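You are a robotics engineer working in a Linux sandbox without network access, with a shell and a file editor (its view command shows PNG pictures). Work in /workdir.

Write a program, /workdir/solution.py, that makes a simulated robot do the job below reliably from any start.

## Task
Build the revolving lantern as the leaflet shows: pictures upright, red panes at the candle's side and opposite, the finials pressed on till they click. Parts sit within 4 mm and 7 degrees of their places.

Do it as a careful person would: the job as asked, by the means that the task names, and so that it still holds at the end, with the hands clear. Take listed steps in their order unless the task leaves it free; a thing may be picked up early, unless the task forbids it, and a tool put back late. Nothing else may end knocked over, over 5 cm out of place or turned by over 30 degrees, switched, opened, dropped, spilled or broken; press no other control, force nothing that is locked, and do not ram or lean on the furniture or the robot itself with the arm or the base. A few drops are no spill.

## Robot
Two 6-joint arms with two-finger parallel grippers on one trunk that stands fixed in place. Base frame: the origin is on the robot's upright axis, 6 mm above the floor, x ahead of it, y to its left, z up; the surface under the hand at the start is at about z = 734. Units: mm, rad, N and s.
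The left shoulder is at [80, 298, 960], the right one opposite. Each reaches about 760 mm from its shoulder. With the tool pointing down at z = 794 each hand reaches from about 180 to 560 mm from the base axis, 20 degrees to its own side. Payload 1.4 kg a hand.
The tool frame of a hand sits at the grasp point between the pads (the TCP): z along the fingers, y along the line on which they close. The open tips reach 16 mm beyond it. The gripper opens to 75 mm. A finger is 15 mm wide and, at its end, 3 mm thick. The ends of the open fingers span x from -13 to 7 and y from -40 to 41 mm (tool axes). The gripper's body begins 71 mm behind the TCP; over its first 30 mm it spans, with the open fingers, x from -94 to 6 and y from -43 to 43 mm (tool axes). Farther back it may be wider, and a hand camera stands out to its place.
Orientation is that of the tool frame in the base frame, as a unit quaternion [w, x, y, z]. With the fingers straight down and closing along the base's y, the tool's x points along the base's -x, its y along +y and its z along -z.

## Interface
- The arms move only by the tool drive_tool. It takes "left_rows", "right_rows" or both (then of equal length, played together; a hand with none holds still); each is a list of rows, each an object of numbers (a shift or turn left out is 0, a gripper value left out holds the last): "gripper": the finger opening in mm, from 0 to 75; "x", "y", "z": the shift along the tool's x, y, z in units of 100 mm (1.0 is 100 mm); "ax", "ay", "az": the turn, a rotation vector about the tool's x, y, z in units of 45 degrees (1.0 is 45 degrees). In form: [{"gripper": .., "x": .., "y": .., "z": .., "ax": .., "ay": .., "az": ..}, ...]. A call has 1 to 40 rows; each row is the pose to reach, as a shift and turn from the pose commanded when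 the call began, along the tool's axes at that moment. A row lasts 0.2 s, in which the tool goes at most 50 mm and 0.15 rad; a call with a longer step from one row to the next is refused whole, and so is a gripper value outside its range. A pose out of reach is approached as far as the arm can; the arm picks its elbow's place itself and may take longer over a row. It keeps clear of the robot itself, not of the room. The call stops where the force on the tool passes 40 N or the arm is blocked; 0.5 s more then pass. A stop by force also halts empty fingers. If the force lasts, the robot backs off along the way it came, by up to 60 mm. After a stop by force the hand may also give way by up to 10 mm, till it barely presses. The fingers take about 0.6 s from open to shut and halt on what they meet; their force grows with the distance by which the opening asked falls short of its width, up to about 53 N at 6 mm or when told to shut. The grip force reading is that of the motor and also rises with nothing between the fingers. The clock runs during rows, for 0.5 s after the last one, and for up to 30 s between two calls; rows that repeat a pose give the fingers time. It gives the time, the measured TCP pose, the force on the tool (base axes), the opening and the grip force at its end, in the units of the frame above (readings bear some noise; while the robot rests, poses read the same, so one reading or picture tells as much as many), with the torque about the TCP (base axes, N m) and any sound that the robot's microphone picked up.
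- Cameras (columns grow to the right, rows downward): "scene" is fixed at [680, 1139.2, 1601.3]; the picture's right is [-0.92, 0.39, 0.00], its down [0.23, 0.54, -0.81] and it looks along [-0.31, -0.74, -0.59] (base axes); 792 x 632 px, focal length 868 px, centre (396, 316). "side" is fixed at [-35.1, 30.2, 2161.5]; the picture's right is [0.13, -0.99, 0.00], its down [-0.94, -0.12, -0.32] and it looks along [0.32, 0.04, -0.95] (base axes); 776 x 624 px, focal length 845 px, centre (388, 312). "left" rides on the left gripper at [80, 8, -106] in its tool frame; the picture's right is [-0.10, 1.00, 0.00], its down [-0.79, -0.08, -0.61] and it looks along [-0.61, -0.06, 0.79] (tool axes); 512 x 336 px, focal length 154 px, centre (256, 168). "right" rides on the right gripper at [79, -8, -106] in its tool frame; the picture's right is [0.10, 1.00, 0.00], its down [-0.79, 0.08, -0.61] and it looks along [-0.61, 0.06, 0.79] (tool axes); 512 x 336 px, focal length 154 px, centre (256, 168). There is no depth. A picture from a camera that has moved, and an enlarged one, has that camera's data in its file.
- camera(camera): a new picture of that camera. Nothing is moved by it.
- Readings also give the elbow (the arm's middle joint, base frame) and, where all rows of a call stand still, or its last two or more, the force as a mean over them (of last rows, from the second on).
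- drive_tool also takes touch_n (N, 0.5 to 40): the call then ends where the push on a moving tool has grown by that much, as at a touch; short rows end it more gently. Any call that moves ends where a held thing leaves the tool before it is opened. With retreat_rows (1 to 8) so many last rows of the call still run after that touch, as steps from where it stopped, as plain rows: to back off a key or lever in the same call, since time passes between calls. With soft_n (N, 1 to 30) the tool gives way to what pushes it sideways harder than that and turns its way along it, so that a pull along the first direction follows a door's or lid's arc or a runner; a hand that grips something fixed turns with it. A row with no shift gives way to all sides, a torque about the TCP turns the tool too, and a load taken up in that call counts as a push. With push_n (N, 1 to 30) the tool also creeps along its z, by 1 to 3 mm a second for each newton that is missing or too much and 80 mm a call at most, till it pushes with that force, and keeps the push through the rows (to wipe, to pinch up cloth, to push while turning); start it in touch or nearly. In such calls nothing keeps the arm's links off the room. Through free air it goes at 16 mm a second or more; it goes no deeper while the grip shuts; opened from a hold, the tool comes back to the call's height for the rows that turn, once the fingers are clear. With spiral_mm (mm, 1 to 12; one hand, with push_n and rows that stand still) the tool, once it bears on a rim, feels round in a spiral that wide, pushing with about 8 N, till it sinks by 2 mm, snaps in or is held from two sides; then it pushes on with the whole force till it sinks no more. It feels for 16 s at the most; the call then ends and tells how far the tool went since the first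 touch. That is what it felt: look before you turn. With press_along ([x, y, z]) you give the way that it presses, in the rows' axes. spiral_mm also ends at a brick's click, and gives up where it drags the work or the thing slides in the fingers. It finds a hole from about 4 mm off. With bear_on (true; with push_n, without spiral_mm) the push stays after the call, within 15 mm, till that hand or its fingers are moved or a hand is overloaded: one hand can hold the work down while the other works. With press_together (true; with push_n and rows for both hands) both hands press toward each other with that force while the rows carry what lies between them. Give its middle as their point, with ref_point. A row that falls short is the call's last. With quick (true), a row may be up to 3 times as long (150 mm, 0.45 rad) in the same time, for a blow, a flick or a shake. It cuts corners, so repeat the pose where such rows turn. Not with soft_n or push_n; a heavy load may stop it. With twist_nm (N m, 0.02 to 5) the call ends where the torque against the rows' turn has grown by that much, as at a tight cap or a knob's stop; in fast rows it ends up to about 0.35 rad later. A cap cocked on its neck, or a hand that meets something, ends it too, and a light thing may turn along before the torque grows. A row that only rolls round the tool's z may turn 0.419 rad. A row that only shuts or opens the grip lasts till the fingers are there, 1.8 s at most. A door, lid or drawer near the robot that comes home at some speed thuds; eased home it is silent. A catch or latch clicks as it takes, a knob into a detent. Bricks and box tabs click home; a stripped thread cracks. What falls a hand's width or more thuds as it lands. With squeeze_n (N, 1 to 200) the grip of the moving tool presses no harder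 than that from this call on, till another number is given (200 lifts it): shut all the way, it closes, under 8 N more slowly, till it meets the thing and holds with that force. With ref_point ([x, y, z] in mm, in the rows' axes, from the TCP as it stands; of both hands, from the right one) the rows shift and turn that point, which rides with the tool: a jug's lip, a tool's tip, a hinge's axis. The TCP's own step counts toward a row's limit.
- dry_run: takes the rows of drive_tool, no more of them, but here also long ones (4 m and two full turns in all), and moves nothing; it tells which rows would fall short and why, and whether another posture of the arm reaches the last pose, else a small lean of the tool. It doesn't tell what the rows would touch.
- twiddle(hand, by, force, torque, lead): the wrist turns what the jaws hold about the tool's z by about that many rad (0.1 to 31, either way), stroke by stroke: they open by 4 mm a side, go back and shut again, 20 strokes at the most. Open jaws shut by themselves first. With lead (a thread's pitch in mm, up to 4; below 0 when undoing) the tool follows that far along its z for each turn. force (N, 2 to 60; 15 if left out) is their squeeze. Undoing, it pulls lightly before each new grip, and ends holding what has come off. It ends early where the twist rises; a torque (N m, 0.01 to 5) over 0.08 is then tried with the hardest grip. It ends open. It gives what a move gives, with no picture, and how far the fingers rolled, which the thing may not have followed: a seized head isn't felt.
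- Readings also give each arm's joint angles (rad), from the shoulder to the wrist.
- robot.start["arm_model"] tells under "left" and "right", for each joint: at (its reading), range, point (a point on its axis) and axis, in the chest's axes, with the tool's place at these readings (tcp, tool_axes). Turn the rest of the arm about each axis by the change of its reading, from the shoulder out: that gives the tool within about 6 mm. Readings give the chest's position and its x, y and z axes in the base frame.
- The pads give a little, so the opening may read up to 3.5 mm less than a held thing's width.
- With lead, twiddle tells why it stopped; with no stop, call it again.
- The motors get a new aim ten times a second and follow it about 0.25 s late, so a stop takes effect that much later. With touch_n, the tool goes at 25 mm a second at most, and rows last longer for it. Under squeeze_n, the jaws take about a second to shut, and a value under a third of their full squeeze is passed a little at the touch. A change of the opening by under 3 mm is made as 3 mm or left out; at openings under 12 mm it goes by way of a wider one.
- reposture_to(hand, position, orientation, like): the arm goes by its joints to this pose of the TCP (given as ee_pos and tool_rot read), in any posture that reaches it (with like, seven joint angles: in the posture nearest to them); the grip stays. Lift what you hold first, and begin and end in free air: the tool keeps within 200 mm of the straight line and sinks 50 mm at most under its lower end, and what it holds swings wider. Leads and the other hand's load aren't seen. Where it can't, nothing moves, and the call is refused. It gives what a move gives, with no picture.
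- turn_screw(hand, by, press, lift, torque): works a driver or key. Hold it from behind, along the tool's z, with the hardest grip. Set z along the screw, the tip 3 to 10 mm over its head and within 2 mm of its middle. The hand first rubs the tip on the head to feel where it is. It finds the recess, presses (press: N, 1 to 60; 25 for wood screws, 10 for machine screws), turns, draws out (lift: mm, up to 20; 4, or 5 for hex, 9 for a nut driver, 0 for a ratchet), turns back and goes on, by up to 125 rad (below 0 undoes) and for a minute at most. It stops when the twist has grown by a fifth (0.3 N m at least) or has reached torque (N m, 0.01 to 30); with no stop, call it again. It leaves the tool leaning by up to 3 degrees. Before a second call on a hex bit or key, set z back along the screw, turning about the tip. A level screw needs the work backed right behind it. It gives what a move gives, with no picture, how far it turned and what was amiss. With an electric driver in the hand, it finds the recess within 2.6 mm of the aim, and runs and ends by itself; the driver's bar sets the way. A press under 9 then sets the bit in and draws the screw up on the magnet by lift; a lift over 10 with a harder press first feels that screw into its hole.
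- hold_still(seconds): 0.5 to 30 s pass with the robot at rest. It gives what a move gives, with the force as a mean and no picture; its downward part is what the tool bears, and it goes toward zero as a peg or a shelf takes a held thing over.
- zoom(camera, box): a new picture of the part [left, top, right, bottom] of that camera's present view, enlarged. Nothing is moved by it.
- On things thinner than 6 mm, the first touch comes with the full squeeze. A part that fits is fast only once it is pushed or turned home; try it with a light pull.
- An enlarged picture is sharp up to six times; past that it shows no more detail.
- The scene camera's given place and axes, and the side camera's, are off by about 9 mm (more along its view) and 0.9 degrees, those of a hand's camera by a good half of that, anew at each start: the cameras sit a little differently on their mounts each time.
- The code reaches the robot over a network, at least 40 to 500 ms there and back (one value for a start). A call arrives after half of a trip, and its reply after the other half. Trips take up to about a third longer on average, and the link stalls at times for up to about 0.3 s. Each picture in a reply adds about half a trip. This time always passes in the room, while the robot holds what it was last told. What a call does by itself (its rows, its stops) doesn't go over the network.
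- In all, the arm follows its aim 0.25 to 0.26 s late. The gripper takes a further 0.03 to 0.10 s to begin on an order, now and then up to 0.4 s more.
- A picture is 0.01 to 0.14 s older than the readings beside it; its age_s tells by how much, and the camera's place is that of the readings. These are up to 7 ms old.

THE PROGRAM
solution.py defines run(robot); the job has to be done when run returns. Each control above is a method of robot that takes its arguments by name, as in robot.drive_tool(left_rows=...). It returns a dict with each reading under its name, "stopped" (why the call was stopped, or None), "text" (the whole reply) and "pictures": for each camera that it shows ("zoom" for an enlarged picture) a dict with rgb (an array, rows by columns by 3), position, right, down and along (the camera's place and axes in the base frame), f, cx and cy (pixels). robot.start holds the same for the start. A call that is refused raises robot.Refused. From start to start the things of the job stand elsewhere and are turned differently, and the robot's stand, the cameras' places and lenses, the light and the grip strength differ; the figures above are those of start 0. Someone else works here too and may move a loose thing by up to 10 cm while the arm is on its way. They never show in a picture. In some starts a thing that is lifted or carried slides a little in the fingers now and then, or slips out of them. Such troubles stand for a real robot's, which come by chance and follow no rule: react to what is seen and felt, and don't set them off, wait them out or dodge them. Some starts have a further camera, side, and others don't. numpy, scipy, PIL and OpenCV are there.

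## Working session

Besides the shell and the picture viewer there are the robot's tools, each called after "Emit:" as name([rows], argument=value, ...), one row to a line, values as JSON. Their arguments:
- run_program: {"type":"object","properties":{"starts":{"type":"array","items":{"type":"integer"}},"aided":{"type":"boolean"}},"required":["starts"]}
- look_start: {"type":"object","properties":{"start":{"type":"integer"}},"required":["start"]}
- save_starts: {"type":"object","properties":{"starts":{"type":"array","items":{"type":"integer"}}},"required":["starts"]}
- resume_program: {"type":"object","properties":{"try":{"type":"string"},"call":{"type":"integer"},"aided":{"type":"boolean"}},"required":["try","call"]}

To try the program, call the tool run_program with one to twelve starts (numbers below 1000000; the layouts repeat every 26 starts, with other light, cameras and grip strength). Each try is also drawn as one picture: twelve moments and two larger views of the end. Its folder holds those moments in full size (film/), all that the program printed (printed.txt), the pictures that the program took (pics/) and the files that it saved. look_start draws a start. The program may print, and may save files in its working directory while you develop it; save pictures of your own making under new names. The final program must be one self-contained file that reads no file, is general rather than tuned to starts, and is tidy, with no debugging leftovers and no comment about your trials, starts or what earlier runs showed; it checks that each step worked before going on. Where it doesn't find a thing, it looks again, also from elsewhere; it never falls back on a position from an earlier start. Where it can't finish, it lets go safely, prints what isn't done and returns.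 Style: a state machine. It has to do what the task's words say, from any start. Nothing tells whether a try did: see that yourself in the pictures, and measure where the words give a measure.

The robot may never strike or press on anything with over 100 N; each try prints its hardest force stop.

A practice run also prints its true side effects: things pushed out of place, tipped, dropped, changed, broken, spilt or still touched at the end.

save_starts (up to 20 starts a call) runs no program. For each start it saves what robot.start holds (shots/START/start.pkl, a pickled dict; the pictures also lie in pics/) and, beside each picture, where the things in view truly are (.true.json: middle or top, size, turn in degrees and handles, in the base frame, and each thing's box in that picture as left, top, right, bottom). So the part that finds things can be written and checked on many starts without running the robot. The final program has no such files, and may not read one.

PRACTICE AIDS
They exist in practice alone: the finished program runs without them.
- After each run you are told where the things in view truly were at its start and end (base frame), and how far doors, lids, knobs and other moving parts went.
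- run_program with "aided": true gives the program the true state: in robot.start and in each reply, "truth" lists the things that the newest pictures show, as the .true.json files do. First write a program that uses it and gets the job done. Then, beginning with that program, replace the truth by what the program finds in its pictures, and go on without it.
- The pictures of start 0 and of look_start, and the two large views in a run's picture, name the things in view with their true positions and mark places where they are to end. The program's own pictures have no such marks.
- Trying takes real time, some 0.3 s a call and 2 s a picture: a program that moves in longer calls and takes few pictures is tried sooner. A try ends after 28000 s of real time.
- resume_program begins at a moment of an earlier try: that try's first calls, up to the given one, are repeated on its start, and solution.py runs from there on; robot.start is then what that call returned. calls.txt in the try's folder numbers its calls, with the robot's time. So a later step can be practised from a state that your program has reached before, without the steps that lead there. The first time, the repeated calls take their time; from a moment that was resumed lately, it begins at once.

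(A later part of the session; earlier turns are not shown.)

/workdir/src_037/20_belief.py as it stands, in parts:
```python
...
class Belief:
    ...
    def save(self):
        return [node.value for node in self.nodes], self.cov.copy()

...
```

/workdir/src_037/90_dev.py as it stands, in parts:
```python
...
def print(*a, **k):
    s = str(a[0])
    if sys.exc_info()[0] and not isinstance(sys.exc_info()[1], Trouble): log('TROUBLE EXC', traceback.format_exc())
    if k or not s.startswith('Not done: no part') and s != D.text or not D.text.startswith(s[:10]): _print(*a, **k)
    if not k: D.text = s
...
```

View /workdir/tmp/a.png

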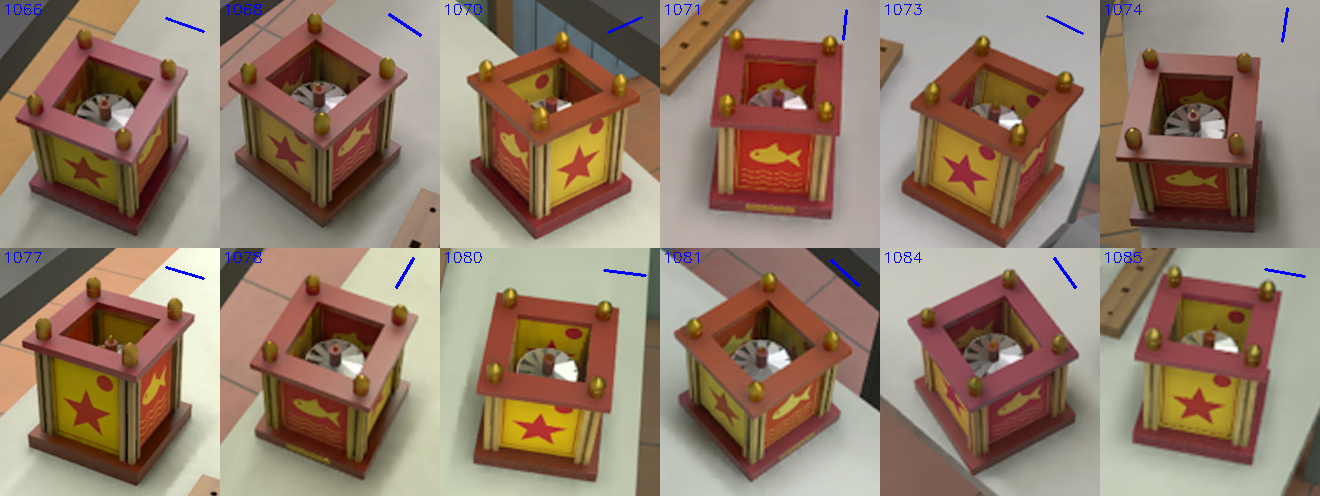

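View /workdir/runs/037_start1081/film.png

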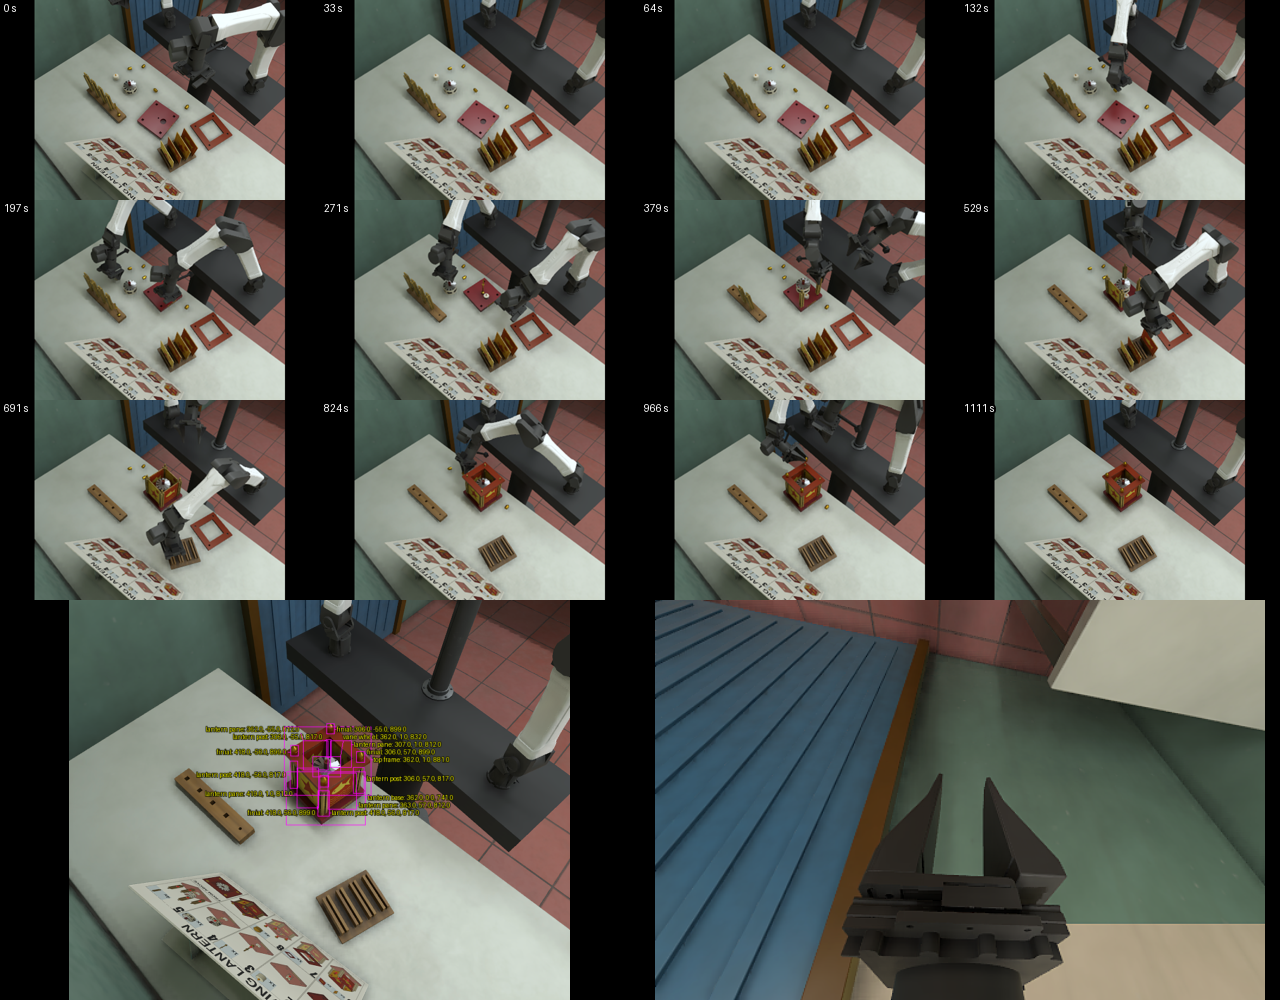

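```bash
cd /workdir && ls -la solution.py && ls -d src_037* runs/037_* 2>/dev/null; ls runs/037_start1081 | head -20; for f in runs/037_start1081/solution.py src_037/solution.py src_037.py; do [ -f $f ] && cmp solution.py $f && echo "same as $f"; done; python3 -c "import ast;ast.parse(open('solution.py').read());print('parses')"; grep -nE "open\(|pickle|np\.load|imread|truth" solution.py | head; echo ---; cat runs/037_start1081/printed.txt | head -60; echo ---; grep -niE "left the|slip|thud|leaves|held thing" runs/037_start1081/calls.txt | cut -c1-400 | head
```

```text
-rw-r--r-- 1 agent agent 135889 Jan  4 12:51 solution.py
runs/037_start1066
runs/037_start1068
runs/037_start1070
runs/037_start1071
runs/037_start1073
runs/037_start1074
runs/037_start1077
runs/037_start1078
runs/037_start1080
runs/037_start1081
runs/037_start1084
runs/037_start1085
src_037
calls.txt
film
film.png
pics
printed.txt
solution.py
same as runs/037_start1081/solution.py
parses
2393:                self.reopen(seat)
2401:                self.reopen(seat)
2423:    def reopen(self, seat):
---
CARRY: stopped in row 6 (left hand): the held thing left the tool; the commanded pose is now the measured one
---
```

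```bash
cd /workdir && for d in runs/037_start*; do echo "== $d"; cat $d/printed.txt | cut -c1-200 | head -12; done; echo; head -40 runs/037_start1081/calls.txt | cut -c1-220; ls runs/037_start1081/pics | head -60
```

```text
== runs/037_start1066
== runs/037_start1068
== runs/037_start1070
== runs/037_start1071
PICK: the finial is not where it was
== runs/037_start1073
== runs/037_start1074
== runs/037_start1077
== runs/037_start1078
PICK: the base is not where it was
== runs/037_start1080
== runs/037_start1081
CARRY: stopped in row 6 (left hand): the held thing left the tool; the commanded pose is now the measured one
== runs/037_start1084
PICK: the vane wheel is not where it was
== runs/037_start1085

1 0.9 s reposture_to
2 1.6 s reposture_to
3 5.5 s drive_tool
4 8.8 s drive_tool
5 8.8 s camera
6 11.1 s zoom
7 13.8 s camera
8 15.3 s zoom
9 18.9 s zoom
10 21.8 s zoom
11 23.7 s zoom
12 26.8 s zoom
13 30.0 s camera
14 30.2 s zoom
15 30.3 s zoom
16 30.4 s zoom
17 31.0 s zoom
18 32.7 s zoom
19 34.2 s zoom
20 35.7 s zoom
21 38.6 s zoom
22 40.2 s zoom
23 41.6 s zoom
24 44.5 s zoom
25 45.9 s zoom
26 47.1 s zoom
27 49.9 s zoom
28 51.3 s zoom
29 52.6 s zoom
30 54.5 s zoom
31 55.5 s zoom
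32 56.1 s zoom
33 56.8 s camera
34 57.0 s zoom
35 57.1 s zoom
36 57.2 s zoom
37 57.9 s zoom
38 59.4 s zoom
39 61.7 s zoom
40 63.9 s zoom
000_left.json
000_left.png
000_right.json
000_right.png
000_scene.json
000_scene.png
000_side.json
000_side.png
006_side.json
006_side.png
007_zoom.json
007_zoom.png
009_scene.json
009_scene.png
010_zoom.json
010_zoom.png
011_zoom.json
011_zoom.png
013_zoom.json
013_zoom.png
014_zoom.json
014_zoom.png
015_zoom.json
015_zoom.png
017_side.json
017_side.png
018_zoom.json
018_zoom.png
019_zoom.json
019_zoom.png
020_zoom.json
020_zoom.png
021_zoom.json
021_zoom.png
022_zoom.json
022_zoom.png
024_zoom.json
024_zoom.png
025_zoom.json
025_zoom.png
026_zoom.json
026_zoom.png
028_zoom.json
028_zoom.png
029_zoom.json
029_zoom.png
030_zoom.json
030_zoom.png
032_zoom.json
032_zoom.png
033_zoom.json
033_zoom.png
034_zoom.json
034_zoom.png
036_zoom.json
036_zoom.png
037_zoom.json
037_zoom.png
038_zoom.json
038_zoom.png
```

```bash
cd /workdir && grep -vE "zoom|camera" runs/037_start1081/calls.txt | head -70 | tr '\n' ';'; echo; ls runs/037_start1081/film; grep -n "def carry\|def state_\|CARRY" solution.py | head -30
```

```text
1 0.9 s reposture_to;2 1.6 s reposture_to;3 5.5 s drive_tool;4 8.8 s drive_tool;44 75.0 s drive_tool;50 78.9 s drive_tool;52 83.1 s drive_tool;54 86.0 s drive_tool;56 90.4 s drive_tool;58 95.4 s drive_tool;59 101.6 s drive_tool;65 104.8 s drive_tool;67 107.8 s drive_tool;69 111.6 s drive_tool;71 117.1 s drive_tool;73 124.8 s drive_tool;76 131.9 s drive_tool;78 135.9 s drive_tool;79 138.8 s drive_tool;80 141.5 s drive_tool;81 142.5 s drive_tool;82 144.5 s drive_tool;86 148.8 s drive_tool;88 152.1 s drive_tool;89 153.1 s drive_tool;90 153.8 s drive_tool;91 154.8 s drive_tool;92 156.6 s drive_tool;96 165.2 s drive_tool;98 168.1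 s drive_tool;99 170.6 s drive_tool;100 173.4 s drive_tool;101 174.9 s drive_tool;102 176.7 s drive_tool;106 179.5 s drive_tool;108 182.3 s drive_tool;109 183.2 s drive_tool;110 184.0 s drive_tool;111 185.0 s drive_tool;112 186.8 s drive_tool;116 191.2 s drive_tool;118 193.9 s drive_tool;119 196.7 s drive_tool;120 199.5 s drive_tool;121 200.5 s drive_tool;122 202.4 s drive_tool;124 207.0 s drive_tool;127 211.6 s drive_tool;130 214.6 s drive_tool;133 218.1 s drive_tool;136 219.5 s drive_tool;137 220.3 s drive_tool;138 221.2 s drive_tool;139 223.0 s drive_tool;144 227.9 s drive_tool;146 230.7 s drive_tool;147 233.5 s drive_tool;148 236.3 s drive_tool;149 239.1 s drive_tool;150 240.2 s drive_tool;151 242.2 s drive_tool;154 246.3 s drive_tool;158 249.5 s drive_tool;161 252.9 s drive_tool;164 256.4 s drive_tool;167 258.3 s drive_tool;168 259.0 s drive_tool;169 260.0 s drive_tool;170 261.8 s drive_tool;171 263.1 s drive_tool;
00_0s.png
01_33s.png
02_64s.png
03_132s.png
04_197s.png
05_271s.png
06_379s.png
07_529s.png
08_691s.png
09_824s.png
10_966s.png
11_1111s.png
1977:    def carry(self, plan):
2190:    CARRY = enum.auto()
2203:    which PICK, CARRY, INSERT and LET_GO carry out. Trouble in any state leads to RECOVER.
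2246:            return State.CARRY
2439:        return State.CARRY
2441:    def carry(self):
```

```bash
cd /workdir && python3 - <<'E'
import glob
from PIL import Image, ImageDraw
fs=sorted(glob.glob('runs/037_start1081/pics/*_left.png'), key=lambda p:int(p.split('/')[-1].split('_')[0]))
print(len(fs), [f.split('/')[-1] for f in fs[:48]])
fs=fs[:36]
W,H=320,210
m=Image.new('RGB',(W*6,H*6))
for i,f in enumerate(fs):
    im=Image.open(f).convert('RGB').resize((W,H)); ImageDraw.Draw(im).text((4,4),f.split('/')[-1],fill=(255,255,0)); m.paste(im,((i%6)*W,(i//6)*H))
m.save('/tmp/l1081.png')
E
```

```text
3 ['000_left.png', '059_left.png', '568_left.png']
```

View /tmp/l1081.png

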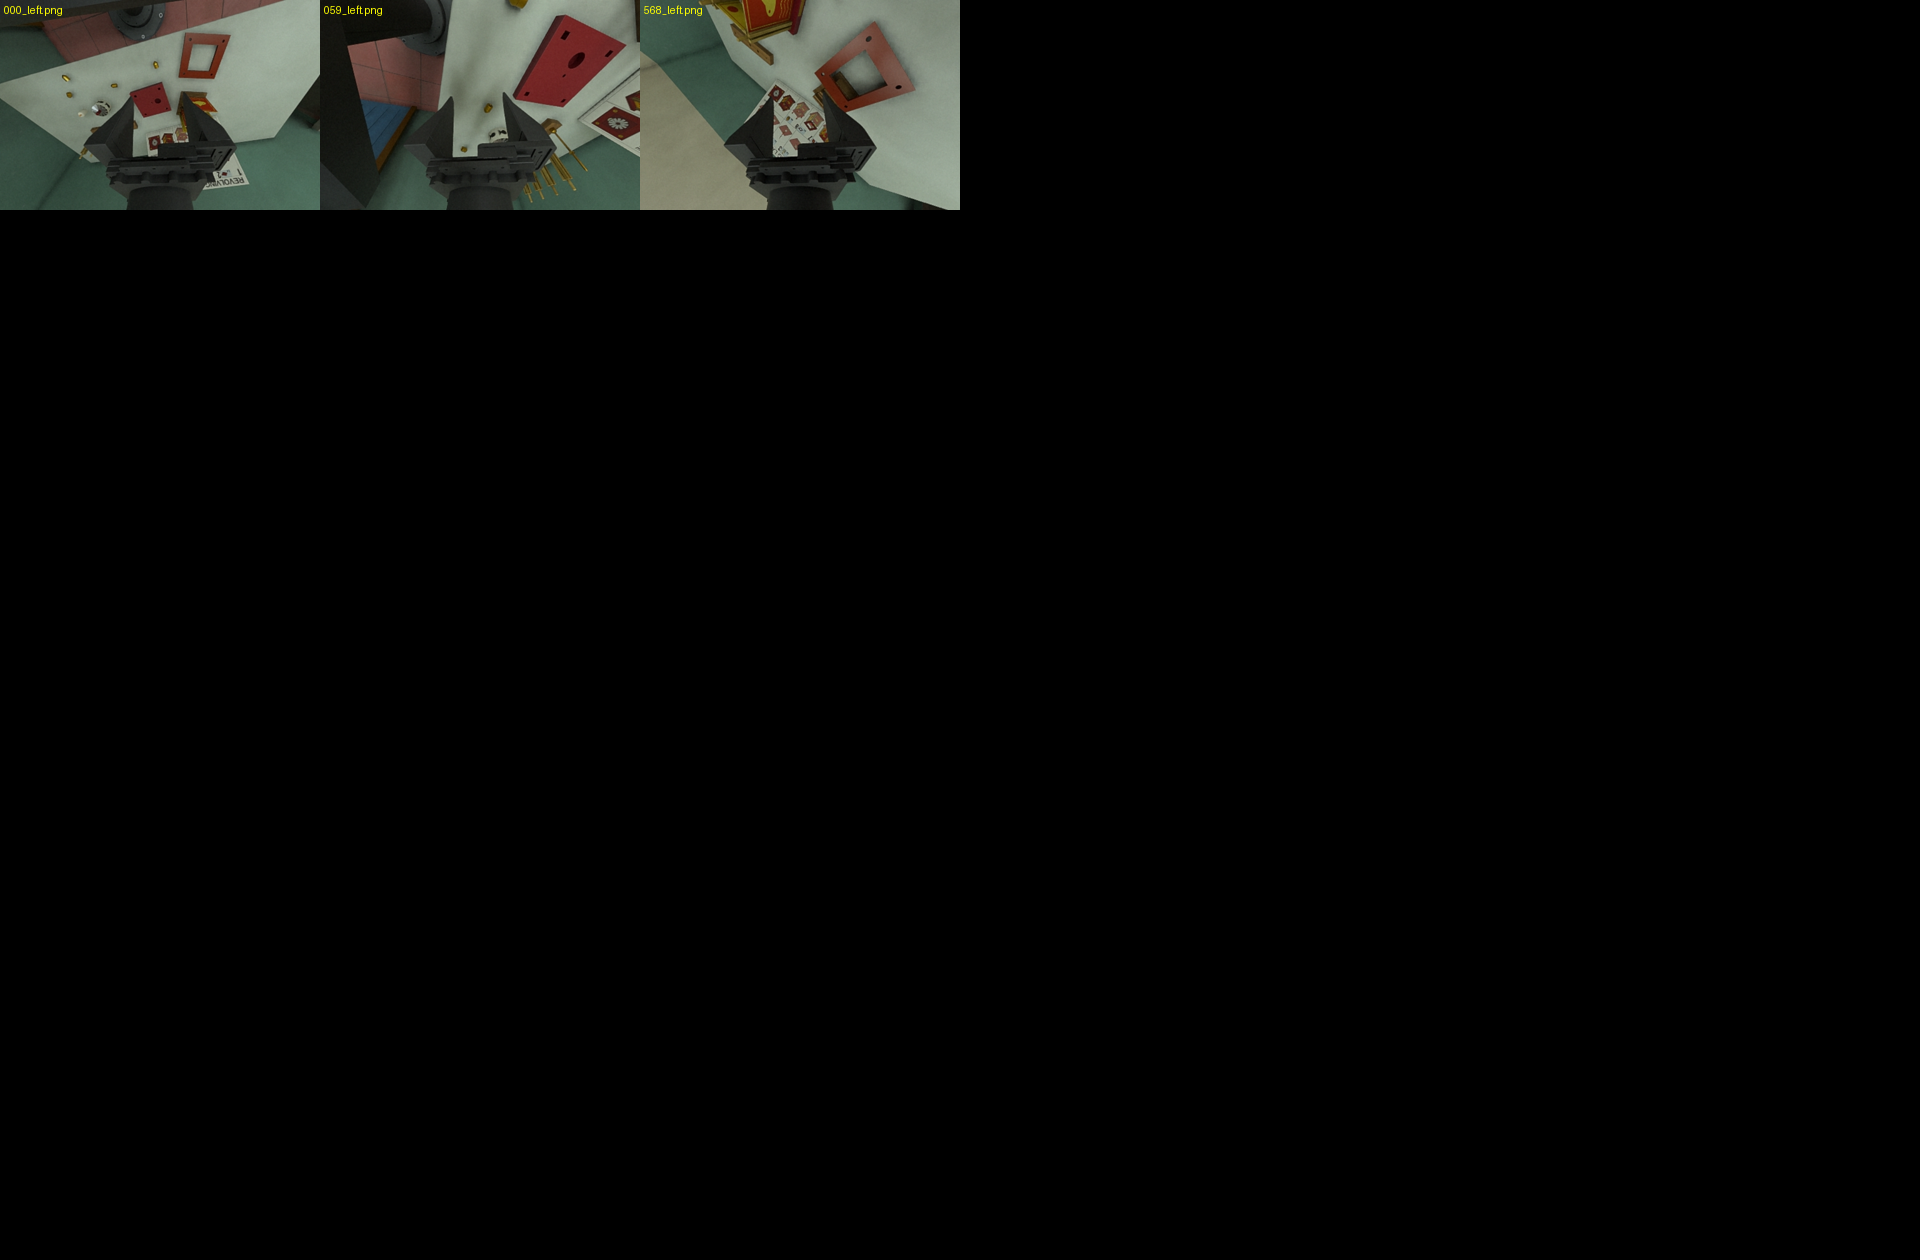

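```bash
cd /workdir && python3 - <<'E'
import glob
from PIL import Image, ImageDraw
n=lambda p:int(p.split('/')[-1].split('_')[0])
fs=sorted(glob.glob('runs/037_start1081/pics/*.png'), key=n)
fs=[f for f in fs if 552<=n(f)<=590]
print(len(fs), [f.split('/')[-1] for f in fs])
fs=fs[:30]
W,H=320,240
m=Image.new('RGB',(W*6,H*((len(fs)+5)//6)))
for i,f in enumerate(fs):
    im=Image.open(f).convert('RGB'); im.thumbnail((W,H)); ImageDraw.Draw(im).text((4,4),f.split('/')[-1],fill=(255,255,0)); m.paste(im,((i%6)*W,(i//6)*H))
m.save('/tmp/d1081.png')
E
```

```text
21 ['555_zoom.png', '558_side.png', '559_zoom.png', '560_zoom.png', '561_scene.png', '562_zoom.png', '563_zoom.png', '564_zoom.png', '566_zoom.png', '568_left.png', '569_zoom.png', '571_zoom.png', '572_zoom.png', '573_zoom.png', '575_zoom.png', '581_zoom.png', '583_zoom.png', '584_zoom.png', '586_zoom.png', '587_zoom.png', '590_zoom.png']
```

View /tmp/d1081.png

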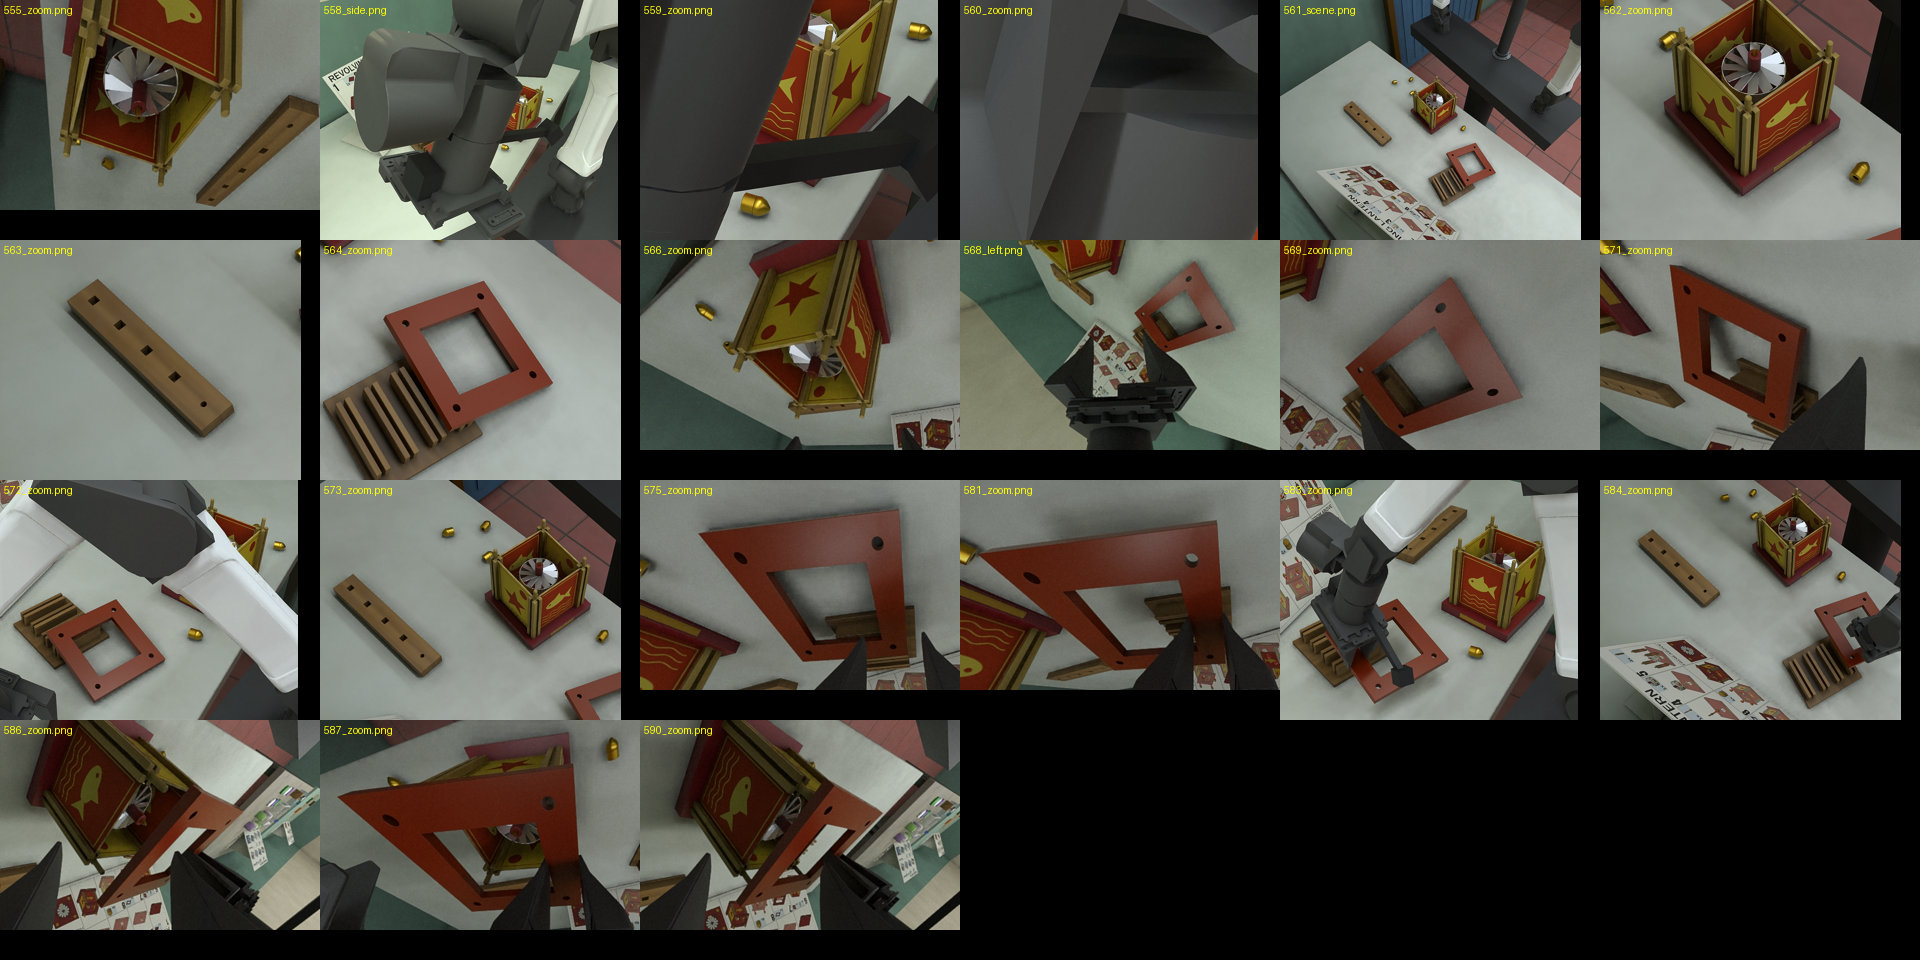

